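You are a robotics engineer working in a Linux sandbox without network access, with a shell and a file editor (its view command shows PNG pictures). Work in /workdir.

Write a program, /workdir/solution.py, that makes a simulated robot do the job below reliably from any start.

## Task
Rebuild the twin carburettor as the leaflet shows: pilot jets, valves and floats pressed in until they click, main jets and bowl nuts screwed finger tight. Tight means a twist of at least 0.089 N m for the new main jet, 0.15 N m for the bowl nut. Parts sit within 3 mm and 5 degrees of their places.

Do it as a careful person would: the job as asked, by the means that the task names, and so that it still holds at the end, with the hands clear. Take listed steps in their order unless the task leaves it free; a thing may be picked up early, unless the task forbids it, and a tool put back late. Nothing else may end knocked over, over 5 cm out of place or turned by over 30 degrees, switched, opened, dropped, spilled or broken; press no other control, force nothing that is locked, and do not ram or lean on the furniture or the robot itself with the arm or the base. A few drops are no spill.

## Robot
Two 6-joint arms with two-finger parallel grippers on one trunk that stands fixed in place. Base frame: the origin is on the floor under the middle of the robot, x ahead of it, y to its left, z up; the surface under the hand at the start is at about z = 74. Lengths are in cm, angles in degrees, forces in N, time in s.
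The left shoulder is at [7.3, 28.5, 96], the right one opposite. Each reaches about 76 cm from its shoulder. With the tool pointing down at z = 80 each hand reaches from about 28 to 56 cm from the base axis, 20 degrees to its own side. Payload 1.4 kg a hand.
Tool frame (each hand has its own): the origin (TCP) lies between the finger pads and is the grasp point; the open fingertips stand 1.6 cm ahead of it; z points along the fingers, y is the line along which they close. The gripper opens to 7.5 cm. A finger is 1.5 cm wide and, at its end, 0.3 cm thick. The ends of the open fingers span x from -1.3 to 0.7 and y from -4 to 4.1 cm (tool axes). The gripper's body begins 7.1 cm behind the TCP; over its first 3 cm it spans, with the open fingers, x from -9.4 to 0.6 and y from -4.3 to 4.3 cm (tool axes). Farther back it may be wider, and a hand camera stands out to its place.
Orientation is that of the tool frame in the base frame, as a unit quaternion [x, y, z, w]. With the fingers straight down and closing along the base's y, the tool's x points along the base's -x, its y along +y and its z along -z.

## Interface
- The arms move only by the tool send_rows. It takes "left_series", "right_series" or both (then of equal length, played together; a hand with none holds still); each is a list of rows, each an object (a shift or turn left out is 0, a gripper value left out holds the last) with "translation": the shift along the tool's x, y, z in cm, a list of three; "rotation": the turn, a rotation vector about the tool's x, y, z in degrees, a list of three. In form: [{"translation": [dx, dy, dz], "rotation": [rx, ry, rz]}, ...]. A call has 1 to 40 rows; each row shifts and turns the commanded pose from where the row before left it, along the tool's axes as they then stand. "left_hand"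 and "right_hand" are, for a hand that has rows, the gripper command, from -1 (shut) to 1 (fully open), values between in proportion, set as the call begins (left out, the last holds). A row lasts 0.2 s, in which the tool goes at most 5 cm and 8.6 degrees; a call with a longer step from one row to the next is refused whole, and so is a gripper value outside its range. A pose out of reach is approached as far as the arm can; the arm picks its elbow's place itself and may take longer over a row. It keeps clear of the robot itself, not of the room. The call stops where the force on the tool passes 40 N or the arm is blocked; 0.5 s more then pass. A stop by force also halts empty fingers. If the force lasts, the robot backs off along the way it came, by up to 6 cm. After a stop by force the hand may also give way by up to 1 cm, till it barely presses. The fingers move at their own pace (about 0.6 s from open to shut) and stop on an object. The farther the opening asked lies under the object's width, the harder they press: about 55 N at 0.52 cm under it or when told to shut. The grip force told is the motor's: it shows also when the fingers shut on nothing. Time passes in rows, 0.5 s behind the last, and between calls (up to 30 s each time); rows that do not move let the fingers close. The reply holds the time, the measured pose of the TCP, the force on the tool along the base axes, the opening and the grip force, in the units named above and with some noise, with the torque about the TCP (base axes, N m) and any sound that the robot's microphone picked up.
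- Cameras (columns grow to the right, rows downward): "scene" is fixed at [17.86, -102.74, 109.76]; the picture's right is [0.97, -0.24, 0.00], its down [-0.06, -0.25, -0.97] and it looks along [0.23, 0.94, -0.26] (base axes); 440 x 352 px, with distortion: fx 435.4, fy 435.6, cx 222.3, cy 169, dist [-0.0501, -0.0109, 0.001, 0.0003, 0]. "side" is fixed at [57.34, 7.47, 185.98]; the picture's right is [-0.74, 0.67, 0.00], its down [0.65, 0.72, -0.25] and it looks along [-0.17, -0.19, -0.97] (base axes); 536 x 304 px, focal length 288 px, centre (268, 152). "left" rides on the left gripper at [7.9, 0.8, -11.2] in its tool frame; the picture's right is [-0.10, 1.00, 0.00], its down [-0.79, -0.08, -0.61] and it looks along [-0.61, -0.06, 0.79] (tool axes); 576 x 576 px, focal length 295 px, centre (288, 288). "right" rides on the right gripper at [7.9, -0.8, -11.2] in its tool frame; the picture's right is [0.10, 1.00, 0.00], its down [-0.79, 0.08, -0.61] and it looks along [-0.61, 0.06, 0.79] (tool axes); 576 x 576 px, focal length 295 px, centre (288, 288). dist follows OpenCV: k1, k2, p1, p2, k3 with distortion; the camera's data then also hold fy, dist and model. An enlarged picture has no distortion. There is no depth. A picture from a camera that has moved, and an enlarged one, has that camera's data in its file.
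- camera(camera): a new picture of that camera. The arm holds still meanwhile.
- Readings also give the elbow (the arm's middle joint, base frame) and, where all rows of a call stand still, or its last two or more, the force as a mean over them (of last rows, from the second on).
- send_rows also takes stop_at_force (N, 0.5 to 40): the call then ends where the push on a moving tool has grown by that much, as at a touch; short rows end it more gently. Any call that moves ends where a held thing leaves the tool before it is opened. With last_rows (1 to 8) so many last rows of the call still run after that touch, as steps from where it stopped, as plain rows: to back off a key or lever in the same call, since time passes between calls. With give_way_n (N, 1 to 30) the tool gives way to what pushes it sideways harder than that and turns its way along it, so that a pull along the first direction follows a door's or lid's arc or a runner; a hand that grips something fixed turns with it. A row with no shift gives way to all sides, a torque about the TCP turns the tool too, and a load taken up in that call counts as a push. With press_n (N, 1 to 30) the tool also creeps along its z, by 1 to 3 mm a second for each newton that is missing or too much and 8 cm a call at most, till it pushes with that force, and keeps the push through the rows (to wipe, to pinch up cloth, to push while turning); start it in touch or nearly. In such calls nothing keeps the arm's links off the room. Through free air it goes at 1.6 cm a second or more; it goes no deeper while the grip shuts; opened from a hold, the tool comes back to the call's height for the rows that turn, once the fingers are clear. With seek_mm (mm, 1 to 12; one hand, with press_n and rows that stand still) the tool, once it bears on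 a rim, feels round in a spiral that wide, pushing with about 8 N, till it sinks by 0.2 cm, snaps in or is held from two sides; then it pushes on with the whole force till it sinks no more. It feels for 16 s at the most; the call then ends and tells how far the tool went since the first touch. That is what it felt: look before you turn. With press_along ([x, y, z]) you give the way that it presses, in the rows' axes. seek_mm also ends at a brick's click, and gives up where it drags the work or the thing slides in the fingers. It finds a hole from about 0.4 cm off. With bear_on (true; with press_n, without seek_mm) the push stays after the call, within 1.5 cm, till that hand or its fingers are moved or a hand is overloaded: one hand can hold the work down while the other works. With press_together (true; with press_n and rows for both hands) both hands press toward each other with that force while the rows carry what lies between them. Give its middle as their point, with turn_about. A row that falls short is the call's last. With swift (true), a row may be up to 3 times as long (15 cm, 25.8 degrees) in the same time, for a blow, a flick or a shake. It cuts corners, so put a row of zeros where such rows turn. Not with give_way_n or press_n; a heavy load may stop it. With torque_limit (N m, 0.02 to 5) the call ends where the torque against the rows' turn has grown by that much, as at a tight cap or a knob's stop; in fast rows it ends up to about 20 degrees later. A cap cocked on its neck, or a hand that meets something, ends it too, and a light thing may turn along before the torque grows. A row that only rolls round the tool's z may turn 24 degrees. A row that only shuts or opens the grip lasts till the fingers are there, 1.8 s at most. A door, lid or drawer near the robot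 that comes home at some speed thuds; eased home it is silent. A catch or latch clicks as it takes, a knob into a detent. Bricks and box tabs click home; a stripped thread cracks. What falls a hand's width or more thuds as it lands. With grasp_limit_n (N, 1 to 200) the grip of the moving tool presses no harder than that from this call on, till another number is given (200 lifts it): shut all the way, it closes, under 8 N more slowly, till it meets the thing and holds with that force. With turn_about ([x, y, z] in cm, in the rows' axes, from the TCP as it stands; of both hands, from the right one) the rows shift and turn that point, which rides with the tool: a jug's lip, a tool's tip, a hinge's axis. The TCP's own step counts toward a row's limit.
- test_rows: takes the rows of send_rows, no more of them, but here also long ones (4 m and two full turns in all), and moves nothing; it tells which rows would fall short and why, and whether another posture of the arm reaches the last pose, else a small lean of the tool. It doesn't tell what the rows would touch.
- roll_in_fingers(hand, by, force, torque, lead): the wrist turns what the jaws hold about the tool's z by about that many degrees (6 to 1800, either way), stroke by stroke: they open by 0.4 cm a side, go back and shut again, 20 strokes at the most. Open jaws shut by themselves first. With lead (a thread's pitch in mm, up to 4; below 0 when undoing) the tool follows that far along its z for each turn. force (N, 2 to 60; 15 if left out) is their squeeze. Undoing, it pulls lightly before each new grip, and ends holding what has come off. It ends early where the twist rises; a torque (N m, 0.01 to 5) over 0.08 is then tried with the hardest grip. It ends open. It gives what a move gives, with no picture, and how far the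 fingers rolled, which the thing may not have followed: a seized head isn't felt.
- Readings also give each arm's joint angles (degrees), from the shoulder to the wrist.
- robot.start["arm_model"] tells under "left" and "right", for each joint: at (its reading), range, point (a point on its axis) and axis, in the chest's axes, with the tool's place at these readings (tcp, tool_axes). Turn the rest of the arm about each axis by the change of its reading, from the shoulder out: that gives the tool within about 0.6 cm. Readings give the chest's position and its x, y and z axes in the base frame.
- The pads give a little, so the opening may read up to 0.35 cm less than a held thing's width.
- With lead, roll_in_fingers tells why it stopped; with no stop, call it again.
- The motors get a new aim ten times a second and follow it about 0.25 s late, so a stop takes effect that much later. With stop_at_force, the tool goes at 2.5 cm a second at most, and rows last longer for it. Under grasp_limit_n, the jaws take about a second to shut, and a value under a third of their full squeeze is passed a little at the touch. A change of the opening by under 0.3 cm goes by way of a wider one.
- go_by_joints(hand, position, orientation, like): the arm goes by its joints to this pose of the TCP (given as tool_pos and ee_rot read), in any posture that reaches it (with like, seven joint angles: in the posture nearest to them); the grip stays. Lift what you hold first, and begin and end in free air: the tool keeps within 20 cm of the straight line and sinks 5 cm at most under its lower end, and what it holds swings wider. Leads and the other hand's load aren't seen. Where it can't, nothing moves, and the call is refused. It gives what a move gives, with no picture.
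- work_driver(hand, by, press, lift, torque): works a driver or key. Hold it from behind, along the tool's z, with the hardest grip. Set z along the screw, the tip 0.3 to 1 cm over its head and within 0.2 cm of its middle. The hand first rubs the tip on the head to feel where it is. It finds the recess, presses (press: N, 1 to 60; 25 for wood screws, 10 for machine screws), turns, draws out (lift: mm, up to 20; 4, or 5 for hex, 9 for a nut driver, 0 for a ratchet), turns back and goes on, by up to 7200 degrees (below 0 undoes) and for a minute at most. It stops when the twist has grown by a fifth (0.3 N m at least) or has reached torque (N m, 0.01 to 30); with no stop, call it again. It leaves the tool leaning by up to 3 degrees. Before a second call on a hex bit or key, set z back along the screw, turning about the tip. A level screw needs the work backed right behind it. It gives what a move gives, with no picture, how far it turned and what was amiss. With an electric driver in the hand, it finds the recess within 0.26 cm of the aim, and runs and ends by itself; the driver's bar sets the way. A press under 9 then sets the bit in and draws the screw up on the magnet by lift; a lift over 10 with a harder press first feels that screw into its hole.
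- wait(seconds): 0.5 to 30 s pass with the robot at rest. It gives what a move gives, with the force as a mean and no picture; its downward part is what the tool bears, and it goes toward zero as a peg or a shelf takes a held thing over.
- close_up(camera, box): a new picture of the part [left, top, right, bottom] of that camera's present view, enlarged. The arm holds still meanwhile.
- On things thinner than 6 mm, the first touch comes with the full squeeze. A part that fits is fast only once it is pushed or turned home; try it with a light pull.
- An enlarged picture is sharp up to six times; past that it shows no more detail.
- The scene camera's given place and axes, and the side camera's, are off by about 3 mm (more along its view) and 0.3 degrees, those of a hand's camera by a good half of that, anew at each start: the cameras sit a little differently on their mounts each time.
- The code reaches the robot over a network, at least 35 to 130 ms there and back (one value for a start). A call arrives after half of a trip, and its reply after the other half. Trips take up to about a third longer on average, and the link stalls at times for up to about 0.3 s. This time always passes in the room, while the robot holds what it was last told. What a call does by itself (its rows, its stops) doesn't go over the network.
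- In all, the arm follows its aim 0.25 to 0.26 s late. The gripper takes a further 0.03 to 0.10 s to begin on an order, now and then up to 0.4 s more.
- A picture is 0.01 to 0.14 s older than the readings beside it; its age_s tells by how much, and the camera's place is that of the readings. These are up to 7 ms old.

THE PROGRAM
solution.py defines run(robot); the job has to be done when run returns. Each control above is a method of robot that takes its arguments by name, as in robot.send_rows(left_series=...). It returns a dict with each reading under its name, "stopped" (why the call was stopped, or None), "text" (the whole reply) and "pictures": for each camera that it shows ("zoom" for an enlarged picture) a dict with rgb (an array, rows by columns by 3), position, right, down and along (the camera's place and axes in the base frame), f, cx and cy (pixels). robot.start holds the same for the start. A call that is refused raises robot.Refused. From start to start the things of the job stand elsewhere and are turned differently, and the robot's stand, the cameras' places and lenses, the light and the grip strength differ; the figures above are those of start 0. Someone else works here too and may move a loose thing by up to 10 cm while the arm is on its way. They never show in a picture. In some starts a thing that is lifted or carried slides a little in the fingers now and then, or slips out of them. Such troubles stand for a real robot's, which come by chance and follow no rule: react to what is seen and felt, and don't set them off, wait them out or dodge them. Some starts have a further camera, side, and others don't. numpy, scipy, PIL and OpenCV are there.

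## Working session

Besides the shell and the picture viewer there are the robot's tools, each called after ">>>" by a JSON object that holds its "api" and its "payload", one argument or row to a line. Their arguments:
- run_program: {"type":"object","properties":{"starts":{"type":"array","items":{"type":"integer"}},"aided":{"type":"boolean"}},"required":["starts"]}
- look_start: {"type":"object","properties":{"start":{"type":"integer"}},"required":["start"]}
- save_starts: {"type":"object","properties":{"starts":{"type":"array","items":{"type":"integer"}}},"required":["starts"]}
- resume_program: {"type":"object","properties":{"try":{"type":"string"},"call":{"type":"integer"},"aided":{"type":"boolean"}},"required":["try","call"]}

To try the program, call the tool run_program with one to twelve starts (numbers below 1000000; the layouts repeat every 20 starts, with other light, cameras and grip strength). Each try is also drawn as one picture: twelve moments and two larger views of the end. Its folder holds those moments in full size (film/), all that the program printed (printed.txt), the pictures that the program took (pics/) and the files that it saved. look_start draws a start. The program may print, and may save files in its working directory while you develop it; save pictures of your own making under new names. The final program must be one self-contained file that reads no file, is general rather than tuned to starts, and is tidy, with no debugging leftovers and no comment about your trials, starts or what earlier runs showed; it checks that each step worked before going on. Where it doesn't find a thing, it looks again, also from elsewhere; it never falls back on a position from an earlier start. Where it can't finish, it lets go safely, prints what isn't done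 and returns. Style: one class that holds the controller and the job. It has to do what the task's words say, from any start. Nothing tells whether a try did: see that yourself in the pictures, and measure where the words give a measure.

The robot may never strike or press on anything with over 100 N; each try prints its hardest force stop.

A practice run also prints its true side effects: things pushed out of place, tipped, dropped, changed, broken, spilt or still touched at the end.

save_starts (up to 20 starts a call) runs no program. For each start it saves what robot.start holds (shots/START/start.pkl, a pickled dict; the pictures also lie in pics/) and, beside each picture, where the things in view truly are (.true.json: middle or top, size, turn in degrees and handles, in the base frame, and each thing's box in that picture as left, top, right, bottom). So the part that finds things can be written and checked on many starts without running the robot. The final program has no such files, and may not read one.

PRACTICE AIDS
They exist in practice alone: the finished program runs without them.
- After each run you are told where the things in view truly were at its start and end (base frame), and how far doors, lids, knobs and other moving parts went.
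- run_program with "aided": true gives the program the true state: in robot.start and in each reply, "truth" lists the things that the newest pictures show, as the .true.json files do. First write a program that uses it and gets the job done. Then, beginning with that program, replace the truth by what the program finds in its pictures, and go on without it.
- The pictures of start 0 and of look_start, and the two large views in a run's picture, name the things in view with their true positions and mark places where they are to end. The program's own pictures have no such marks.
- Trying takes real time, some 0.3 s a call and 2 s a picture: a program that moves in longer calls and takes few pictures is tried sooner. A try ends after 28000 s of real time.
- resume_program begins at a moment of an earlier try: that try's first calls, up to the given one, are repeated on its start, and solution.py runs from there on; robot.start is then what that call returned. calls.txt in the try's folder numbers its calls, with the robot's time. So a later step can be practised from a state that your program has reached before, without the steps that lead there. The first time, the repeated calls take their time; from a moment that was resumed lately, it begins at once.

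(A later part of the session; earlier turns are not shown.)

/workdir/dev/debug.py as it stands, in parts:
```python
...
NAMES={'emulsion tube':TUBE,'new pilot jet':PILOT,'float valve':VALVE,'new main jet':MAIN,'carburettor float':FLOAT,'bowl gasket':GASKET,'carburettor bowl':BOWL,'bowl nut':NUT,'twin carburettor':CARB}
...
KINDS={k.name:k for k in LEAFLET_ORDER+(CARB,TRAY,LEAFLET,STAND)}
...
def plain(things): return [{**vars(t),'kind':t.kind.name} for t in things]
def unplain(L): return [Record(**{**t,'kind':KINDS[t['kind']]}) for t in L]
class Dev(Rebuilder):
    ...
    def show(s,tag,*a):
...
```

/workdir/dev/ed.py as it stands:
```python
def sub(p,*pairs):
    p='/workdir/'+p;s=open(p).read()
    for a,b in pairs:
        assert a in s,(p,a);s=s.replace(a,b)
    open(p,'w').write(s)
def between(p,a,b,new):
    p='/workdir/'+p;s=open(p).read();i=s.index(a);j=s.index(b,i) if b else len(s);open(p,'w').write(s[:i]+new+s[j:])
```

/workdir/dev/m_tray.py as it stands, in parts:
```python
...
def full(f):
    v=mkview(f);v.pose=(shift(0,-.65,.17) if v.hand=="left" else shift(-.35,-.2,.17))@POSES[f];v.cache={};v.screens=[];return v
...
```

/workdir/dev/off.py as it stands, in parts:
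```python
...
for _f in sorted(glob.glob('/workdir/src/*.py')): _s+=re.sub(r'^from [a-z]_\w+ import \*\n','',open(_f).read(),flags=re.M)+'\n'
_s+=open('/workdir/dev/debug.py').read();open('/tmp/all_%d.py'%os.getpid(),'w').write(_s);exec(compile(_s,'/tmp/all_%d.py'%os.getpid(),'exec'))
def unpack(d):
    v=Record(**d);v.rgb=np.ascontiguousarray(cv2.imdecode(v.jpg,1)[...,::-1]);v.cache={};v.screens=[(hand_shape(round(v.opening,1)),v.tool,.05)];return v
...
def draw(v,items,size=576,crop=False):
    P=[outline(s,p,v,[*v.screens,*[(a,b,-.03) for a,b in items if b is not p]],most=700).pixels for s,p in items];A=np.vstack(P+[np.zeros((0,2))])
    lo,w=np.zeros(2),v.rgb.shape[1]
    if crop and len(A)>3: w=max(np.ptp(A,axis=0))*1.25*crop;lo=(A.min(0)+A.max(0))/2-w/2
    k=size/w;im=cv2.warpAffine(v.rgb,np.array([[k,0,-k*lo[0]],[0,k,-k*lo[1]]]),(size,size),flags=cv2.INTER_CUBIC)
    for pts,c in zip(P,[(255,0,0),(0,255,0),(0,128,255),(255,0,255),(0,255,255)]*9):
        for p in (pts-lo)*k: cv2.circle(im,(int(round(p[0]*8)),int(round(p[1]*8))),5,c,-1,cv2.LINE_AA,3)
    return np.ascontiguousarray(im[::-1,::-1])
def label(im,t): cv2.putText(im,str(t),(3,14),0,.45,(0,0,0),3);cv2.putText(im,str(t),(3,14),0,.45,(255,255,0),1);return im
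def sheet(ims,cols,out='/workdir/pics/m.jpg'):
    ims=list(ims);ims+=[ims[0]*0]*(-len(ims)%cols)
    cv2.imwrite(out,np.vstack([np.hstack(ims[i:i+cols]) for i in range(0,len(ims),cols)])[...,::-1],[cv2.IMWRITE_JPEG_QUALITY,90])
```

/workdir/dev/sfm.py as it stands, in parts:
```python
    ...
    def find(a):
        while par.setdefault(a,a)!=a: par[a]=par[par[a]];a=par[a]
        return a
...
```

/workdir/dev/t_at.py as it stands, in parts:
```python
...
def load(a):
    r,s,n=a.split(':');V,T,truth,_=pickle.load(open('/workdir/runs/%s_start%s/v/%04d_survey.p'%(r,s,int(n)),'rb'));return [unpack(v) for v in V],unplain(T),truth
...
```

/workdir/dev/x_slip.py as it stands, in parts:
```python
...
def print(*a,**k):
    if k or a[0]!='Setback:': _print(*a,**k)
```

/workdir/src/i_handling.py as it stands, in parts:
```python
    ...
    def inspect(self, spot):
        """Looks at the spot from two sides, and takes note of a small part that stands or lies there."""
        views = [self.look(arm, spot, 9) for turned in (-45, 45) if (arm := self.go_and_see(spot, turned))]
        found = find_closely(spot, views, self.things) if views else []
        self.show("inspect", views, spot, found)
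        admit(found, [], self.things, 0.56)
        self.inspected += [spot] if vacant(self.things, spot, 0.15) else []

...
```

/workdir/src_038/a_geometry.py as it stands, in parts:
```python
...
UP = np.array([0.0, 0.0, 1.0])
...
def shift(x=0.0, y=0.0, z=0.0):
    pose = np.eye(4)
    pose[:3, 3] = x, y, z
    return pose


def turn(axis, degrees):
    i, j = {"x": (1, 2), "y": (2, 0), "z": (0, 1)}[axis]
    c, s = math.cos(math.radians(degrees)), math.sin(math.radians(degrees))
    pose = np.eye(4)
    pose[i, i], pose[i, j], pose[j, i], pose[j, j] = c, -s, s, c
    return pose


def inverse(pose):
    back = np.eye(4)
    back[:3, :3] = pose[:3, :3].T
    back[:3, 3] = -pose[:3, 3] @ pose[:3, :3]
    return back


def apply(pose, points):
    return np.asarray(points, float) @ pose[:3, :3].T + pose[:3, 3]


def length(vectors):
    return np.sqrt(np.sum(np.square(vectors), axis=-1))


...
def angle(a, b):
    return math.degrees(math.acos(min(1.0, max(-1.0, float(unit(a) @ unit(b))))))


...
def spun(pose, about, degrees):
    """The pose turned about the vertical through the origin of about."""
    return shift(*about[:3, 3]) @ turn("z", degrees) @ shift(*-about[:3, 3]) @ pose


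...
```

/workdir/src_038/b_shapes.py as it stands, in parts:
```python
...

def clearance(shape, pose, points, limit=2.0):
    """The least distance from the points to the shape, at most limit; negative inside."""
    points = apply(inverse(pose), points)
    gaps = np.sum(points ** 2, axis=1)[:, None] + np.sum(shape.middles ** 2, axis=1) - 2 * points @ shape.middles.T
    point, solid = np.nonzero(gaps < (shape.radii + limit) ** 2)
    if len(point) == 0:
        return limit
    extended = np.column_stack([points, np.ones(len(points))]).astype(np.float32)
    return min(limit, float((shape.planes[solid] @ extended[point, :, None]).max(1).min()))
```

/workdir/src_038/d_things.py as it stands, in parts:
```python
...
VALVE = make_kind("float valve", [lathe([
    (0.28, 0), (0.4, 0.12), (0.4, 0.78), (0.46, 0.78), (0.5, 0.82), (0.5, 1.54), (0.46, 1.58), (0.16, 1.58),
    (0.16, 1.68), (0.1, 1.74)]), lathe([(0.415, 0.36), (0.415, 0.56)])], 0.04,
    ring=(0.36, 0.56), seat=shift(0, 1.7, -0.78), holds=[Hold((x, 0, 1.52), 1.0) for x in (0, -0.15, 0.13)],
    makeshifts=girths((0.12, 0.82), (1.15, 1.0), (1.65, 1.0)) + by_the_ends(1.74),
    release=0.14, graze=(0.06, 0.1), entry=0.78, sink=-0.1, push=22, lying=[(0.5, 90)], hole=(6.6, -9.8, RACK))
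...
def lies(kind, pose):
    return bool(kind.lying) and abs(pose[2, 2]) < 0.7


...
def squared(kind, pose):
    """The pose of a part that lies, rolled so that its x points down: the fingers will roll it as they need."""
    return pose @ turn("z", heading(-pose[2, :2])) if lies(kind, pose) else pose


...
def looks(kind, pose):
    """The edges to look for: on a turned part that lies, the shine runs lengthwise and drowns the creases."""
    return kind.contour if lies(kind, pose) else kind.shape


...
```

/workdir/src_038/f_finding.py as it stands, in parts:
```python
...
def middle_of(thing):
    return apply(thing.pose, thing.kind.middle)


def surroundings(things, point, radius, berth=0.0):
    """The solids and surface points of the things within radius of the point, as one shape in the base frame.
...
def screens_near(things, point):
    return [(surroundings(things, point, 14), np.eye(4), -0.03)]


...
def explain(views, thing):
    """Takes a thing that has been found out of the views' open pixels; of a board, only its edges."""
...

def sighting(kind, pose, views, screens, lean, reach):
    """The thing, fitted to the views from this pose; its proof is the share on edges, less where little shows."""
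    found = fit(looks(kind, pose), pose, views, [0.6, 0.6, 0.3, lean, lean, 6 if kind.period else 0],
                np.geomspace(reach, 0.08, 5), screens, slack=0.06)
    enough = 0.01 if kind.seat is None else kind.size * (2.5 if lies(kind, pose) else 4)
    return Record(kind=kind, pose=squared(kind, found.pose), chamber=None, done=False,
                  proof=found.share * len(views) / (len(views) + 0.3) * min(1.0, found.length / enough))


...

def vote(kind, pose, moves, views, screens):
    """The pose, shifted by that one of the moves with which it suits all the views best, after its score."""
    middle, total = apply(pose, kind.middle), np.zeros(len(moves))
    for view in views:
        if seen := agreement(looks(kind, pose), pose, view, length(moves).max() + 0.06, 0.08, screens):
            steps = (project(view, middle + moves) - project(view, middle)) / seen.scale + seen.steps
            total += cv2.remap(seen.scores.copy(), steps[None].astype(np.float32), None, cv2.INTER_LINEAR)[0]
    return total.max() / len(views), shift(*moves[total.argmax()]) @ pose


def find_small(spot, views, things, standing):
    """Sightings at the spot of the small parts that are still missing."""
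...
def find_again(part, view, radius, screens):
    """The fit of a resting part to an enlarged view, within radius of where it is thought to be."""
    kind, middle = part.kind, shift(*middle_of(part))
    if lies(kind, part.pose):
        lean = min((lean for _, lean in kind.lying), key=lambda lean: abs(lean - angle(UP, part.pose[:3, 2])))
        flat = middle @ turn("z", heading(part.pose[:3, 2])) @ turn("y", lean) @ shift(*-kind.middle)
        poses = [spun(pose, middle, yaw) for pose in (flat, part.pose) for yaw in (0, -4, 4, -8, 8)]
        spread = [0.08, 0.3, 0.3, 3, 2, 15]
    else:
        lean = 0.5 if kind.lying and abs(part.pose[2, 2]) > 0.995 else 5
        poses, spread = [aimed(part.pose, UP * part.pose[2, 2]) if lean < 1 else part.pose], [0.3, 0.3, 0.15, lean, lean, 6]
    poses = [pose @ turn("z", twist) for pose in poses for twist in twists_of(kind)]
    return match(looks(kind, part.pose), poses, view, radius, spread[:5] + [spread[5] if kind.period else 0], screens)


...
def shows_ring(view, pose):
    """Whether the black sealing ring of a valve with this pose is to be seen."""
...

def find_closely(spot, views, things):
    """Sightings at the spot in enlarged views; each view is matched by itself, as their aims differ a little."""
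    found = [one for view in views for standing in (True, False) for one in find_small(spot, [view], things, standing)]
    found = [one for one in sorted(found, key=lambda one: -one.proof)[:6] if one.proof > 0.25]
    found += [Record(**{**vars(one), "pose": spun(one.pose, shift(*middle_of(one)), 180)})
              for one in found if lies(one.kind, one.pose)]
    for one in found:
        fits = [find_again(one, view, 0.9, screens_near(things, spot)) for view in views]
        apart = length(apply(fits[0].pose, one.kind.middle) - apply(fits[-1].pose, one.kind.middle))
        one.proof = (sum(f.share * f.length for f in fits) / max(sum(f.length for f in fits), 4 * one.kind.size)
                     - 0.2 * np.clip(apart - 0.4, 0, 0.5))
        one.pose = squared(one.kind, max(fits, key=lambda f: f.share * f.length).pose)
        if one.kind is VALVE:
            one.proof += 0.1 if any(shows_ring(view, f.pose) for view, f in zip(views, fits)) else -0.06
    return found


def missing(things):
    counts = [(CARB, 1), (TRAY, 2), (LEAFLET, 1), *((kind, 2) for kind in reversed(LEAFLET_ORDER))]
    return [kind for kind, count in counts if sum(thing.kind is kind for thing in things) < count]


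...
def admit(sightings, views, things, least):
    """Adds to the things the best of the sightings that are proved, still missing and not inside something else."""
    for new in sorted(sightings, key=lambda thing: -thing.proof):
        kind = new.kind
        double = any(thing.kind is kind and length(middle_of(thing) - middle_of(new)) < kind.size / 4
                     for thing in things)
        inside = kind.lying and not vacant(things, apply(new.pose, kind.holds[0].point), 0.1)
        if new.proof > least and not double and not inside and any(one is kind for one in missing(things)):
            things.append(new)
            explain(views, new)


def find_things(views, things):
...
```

```bash
cd /workdir && grep -n "def covered" -A14 src/*.py | cut -d- -f3- ; cat > /tmp/e2.py <<'E'
exec(open('/workdir/dev/ed.py').read())
sub('src/f_finding.py',
("""def sighting(kind, pose, views, screens, lean, reach):""","""def sighting(kind, pose, views, screens, lean, reach, slack=0.06):"""),
("""np.geomspace(reach, 0.08, 5), screens, slack=0.06)""","""np.geomspace(reach, 0.08, 5), screens, slack=slack)"""),
("""chamber=None, done=False,
                  proof=found.share""","""chamber=None, done=False, propped=False,
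                  proof=found.share"""),
("""def vote(kind, pose, moves, views, screens):""","""def vote(kind, pose, moves, views, screens, leeway=1):"""),
("""            total += cv2.remap(seen.scores.copy(), steps[None].astype(np.float32), None, cv2.INTER_LINEAR)[0]
""","""            scores = cv2.dilate(seen.scores.copy(), np.ones((leeway, leeway)))
            total += cv2.remap(scores, steps[None].astype(np.float32), None, cv2.INTER_LINEAR)[0]
"""),
("""        poses = [spun(pose, middle, yaw) for pose in (flat, part.pose) for yaw in (0, -4, 4, -8, 8)]
""","""        poses = [spun(pose, middle, yaw) for pose in (flat, part.pose)[part.propped:] for yaw in (0, -4, 4, -8, 8)]
"""))
between('src/f_finding.py','def find_closely(','def missing(','''def find_resting(spot, views, things):
    """Sightings of small parts that stand or lie flat at the spot, from each of the enlarged views by itself."""
    found = [one for view in views for standing in (True, False) for one in find_small(spot, [view], things, standing)]
    return [one for one in sorted(found, key=lambda one: -one.proof)[:6] if one.proof > 0.25]


def find_propped(spot, views, things):
    """Sightings of small parts that lean on something near the spot; it takes two enlarged views to tell how."""
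    moves, found = np.mgrid[-2:2.1:0.16, -2:2.1:0.16, -0.8:1.3:0.16].reshape(3, -1).T, []
    stances = [shift(*spot) @ turn("z", yaw) @ turn("y", lean) for lean in range(20, 170, 14)
               for yaw in np.arange(0, 355, 15 / math.sin(math.radians(lean)))]
    for kind in (kind for kind in missing(things) if kind.lying and len(views) > 1):
        votes = [vote(kind, stance @ shift(*-kind.middle), moves, views, [], 5) for stance in stances]
        found += [sighting(kind, pose, views, screens_near(things, spot), 10, 0.3, slack=0.15)
                  for score, pose in sorted(votes, key=lambda item: -item[0])[:6] if score > 0.2]
    return [Record(**{**vars(one), "propped": True}) for one in found if one.proof > 0.3]


def cross_check(sightings, views, things):
    """The sightings, also turned end for end, each proved anew in every view by itself, as their aims differ a little."""
    found = sightings + [Record(**{**vars(one), "pose": spun(one.pose, shift(*middle_of(one)), 180)})
                         for one in sightings if lies(one.kind, one.pose) and not one.propped]
    for one in found:
        fits = [find_again(one, view, 0.9, screens_near(things, middle_of(one))) for view in views]
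        apart = length(apply(fits[0].pose, one.kind.middle) - apply(fits[-1].pose, one.kind.middle))
        one.proof = (sum(f.share * f.length for f in fits) / max(sum(f.length for f in fits), 4 * one.kind.size)
                     - 0.2 * np.clip(apart - 0.4, 0, 0.5))
        one.pose = squared(one.kind, max(fits, key=lambda f: f.share * f.length).pose)
        if one.kind is VALVE:
            one.proof += 0.1 if any(shows_ring(view, f.pose) for view, f in zip(views, fits)) else -0.06
    return found


''')
between('src/i_handling.py','        found = find_closely(','        self.inspected +=','''        for find in (find_resting, find_propped):
            found = cross_check(find(spot, views, self.things), views, self.things)
            self.show("inspect", views, spot, found)
            if admit(found, [], self.things, 0.56):
                break
''')
sub('src/f_finding.py',
('''    """Adds to the things the best of the sightings that are proved, still missing and not inside something else."""
    for new''','''    """Adds the best sightings that are proved, still missing and not inside something else; tells if there were any."""
    count = len(things)
    for new'''),
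("""            explain(views, new)
""","""            explain(views, new)
    return len(things) > count
"""))
sub('dev/debug.py',("Record(**{**t,'kind':KINDS[t['kind']]})","Record(**{'propped':False,**t,'kind':KINDS[t['kind']]})"))
E
python /tmp/e2.py; cat > dev/t_prop.py <<'E'
exec(open('/workdir/dev/off.py').read())
ims=[]
for a in sys.argv[1:]:
    r,s,n=a.split(':')
    for f in sorted(glob.glob('/workdir/runs/%s_start%s/v/%s_inspect.p'%(r,s,n if '*' in n else '%04d'%int(n)))):
        V,spot,T,now=pickle.load(open(f,'rb'));V=[unpack(v) for v in V];T=unplain(T);t=time.process_time()
        F=sorted(cross_check(find_propped(spot,V,T),V,T),key=lambda o:-o.proof)
        near=[(x['name'][-5:],x['centre'],x['tilt']) for x in now if x['name'] in NAMES and NAMES[x['name']].lying and length(np.array(x['centre'])-spot)<3.2]
        if F and F[0].proof>.45 or '*' not in n:
            print(f[14:-10],spot.round(1),'%.1fs'%(time.process_time()-t),near,*['%s %.2f %s %.0f;'%(o.kind.name[-5:],o.proof,middle_of(o).round(1),angle(UP,o.pose[:3,2])) for o in F[:2]],flush=True)
            if F: ims+=[label(draw(v,[(looks(F[0].kind,F[0].pose),F[0].pose)],260,2),'%s %.2f'%(f[23:-10],F[0].proof)) for v in V]
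if ims: sheet(ims[:48],6,os.environ.get('OUT','/workdir/pics/m.jpg'))
E
rm -f pics/m.jpg; python dev/t_prop.py 039:113:337 039:113:518 039:113:654 039:113:888 039:110:199 039:110:213 039:107:279 039:107:359 039:113:917
```

```text
src/e_calibration.py:14:def covered(view, shape, pose, margin=0.0):
    """A mask of the pixels that the shape's solids cover, grown by about margin (cm)."""
    mask = np.zeros(view.rgb.shape[:2], np.uint8)
    for corners in shape.hulls:
        depth = apply(inverse(view.pose) @ pose, corners)[:, 2]
        if depth.min() > 1:
            hull = cv2.convexHull(np.round(project(view, apply(pose, corners))).astype(np.int32))
            cv2.fillConvexPoly(mask, hull, 1)
            cv2.polylines(mask, [hull], True, 1, 1 + int(2 * margin * view.f / depth.mean()))
    return mask > 0


def bench_features(view):
    """Spots of the bench's pattern: their rays in the camera's axes, their rough places and their descriptions."""
    cell, count = 0.14, 600
039_start113/v/0337 [ 42.6 -13.8  74.6] 3.0s [(' tube', [43.1, -14.1, 74.9], 66)]  tube 0.66 [ 42.5 -13.9  74.9] 67;  tube 0.66 [ 42.6 -13.9  74.8] 68;
039_start113/v/0518 [ 42.6 -12.9  74.6] 2.7s [(' tube', [43.1, -14.1, 74.9], 66)]  tube 0.62 [ 42.6 -13.9  74.9] 67;  tube 0.61 [ 42.6 -13.9  74.8] 69;
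039_start113/v/0654 [ 42.6 -13.8  74.6] 2.4s [(' tube', [43.1, -14.1, 74.9], 66)]  tube 0.67 [ 42.6 -13.9  74.8] 68;  tube 0.67 [ 42.6 -13.9  74.9] 68;
039_start113/v/0888 [ 42.3 -15.3  75.4] 2.7s [(' tube', [43.1, -14.1, 74.9], 66)]  tube 0.70 [ 42.5 -13.8  74.9] 67;  tube 0.59 [ 42.6 -13.8  74.8] 82;
039_start110/v/0199 [47.5  8.9 84.6] 1.2s [('valve', [48.8, 6.1, 85.2], 57)] valve 0.32 [45.7  7.2 86.1] 147; valve 0.31 [45.9  7.4 86.1] 148;
039_start110/v/0213 [47.7  5.5 84.6] 3.1s [('valve', [48.8, 6.1, 85.2], 57)] valve 0.39 [45.7  7.  86.1] 146; valve 0.38 [45.8  7.3 86. ] 172;
039_start107/v/0279 [ 43.8 -17.7  76.2] 0.9s [(' tube', [45.9, -17.8, 74.5], 86)]  tube 0.68 [ 45.3 -17.5  74.5] 83;  tube 0.60 [ 45.1 -17.6  75. ] 98;
039_start107/v/0359 [ 46.5 -17.7  74.6] 2.6s [(' tube', [45.9, -17.8, 74.5], 86)]  tube 0.62 [ 45.3 -17.8  74.2] 80;  tube 0.61 [ 45.3 -17.7  74.5] 96;
039_start113/v/0917 [47.1 10.8 75.4] 0.8s []
```

View /workdir/pics/m.jpg

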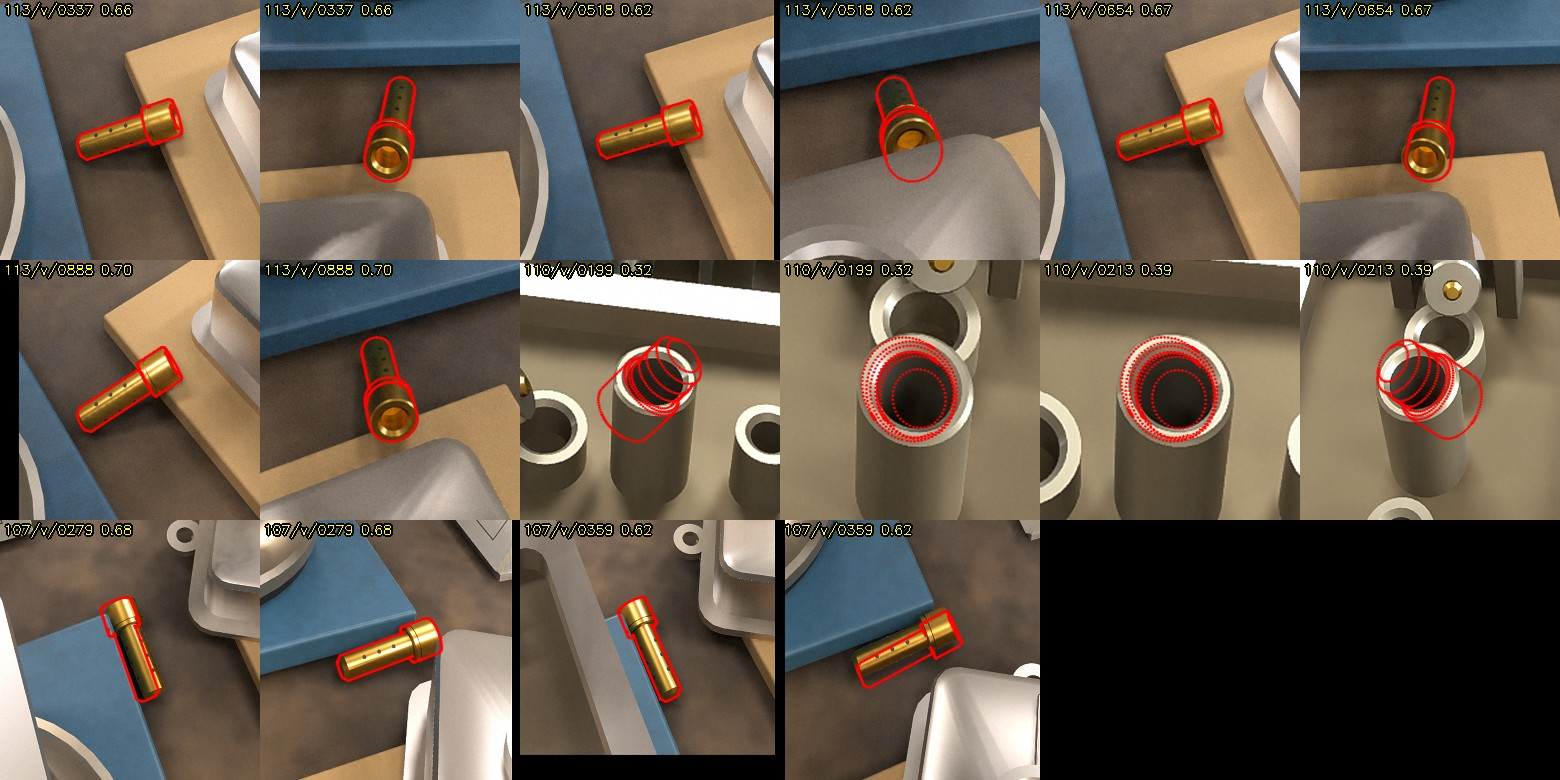

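```bash
cd /workdir && python -c "import numpy;print(numpy.__version__)"; cat > /tmp/e3.py <<'E'
exec(open('/workdir/dev/ed.py').read())
between('src/b_shapes.py','def clearance(',None,'''def distances(shape, pose, points, limit):
    """How far each of the points is from the shape, at most limit; negative inside."""
    points, result = apply(inverse(pose), points), np.full(len(points), limit, np.float32)
    gaps = np.sum(points ** 2, axis=1)[:, None] + np.sum(shape.middles ** 2, axis=1) - 2 * points @ shape.middles.T
    point, solid = np.nonzero(gaps < (shape.radii + limit) ** 2)
    extended = np.column_stack([points, np.ones(len(points))]).astype(np.float32)
    np.minimum.at(result, point, (shape.planes[solid] @ extended[point, :, None]).max(1)[:, 0])
    return result


def clearance(shape, pose, points, limit=2.0):
    return float(distances(shape, pose, points, limit).min(initial=limit))
''')
sub('src/f_finding.py',
("""    moves, found = np.mgrid[-2:2.1:0.16, -2:2.1:0.16, -0.8:1.3:0.16].reshape(3, -1).T, []
""","""    moves, found = np.mgrid[-2:2.1:0.16, -2:2.1:0.16, -0.8:1.3:0.16].reshape(3, -1).T, []
    moves = moves[distances(surroundings(things, spot, 4), np.eye(4), spot + moves, 0.5) > 0.25]
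"""),
("if kind.lying and len(views) > 1):","if kind.lying and len(views) > 1 and len(moves)):"),
("""    return [Record(**{**vars(one), "propped": True}) for one in found if one.proof > 0.3]
""","""    return [Record(**{**vars(one), "propped": True}) for one in found if one.proof > 0.3]
"""),
("""                     - 0.2 * np.clip(apart - 0.4, 0, 0.5))""","""                     - 0.2 * np.clip(apart - 0.4, 0, 0.5) - 0.04 * one.propped)"""),
('''    """Adds the best sightings that are proved, still missing and not inside something else; tells if there were any."""
    count = len(things)
''','''    """Adds to the things the best of the sightings that are proved, still missing and not inside something else."""
'''),
("    return len(things) > count\n",""))
between('src/i_handling.py','        for find in (find_resting','        self.inspected +=','''        found = cross_check(find_resting(spot, views, self.things) + find_propped(spot, views, self.things), views, self.things)
        self.show("inspect", views, spot, found)
        admit(found, [], self.things, 0.56)
''')
E
python /tmp/e3.py; rm -f pics/m.jpg; python dev/t_prop.py 039:110:199 039:110:213; grep -E "INSPECT \[47\.[0-9] +[58]\.[0-9] 84" runs/039_start110/log.txt | cut -c1-50
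```

```text
2.3.5
039_start110/v/0199 [47.5  8.9 84.6] 3.0s [('valve', [48.8, 6.1, 85.2], 57)] valve 0.29 [47.4  7.2 84.8] 131; valve 0.25 [48.1  7.1 85.1] 141;
039_start110/v/0213 [47.7  5.5 84.6] 1.6s [('valve', [48.8, 6.1, 85.2], 57)] valve 0.77 [48.4  7.3 85.1] 56; valve 0.23 [48.4  7.3 84.7] 146;
199 t480 INSPECT [47.5  8.9 84.6] 2
213 t522 INSPECT [47.7  5.5 84.6] 2 float valve 0.
390 t956 INSPECT [47.5  8.9 84.6] 2 float valve 0.
404 t996 INSPECT [47.7  5.5 84.6] 2 float valve 0.
702 t1711 INSPECT [47.5  8.9 84.6] 2 float valve 0
716 t1750 INSPECT [47.7  5.5 84.6] 2 float valve 0
```

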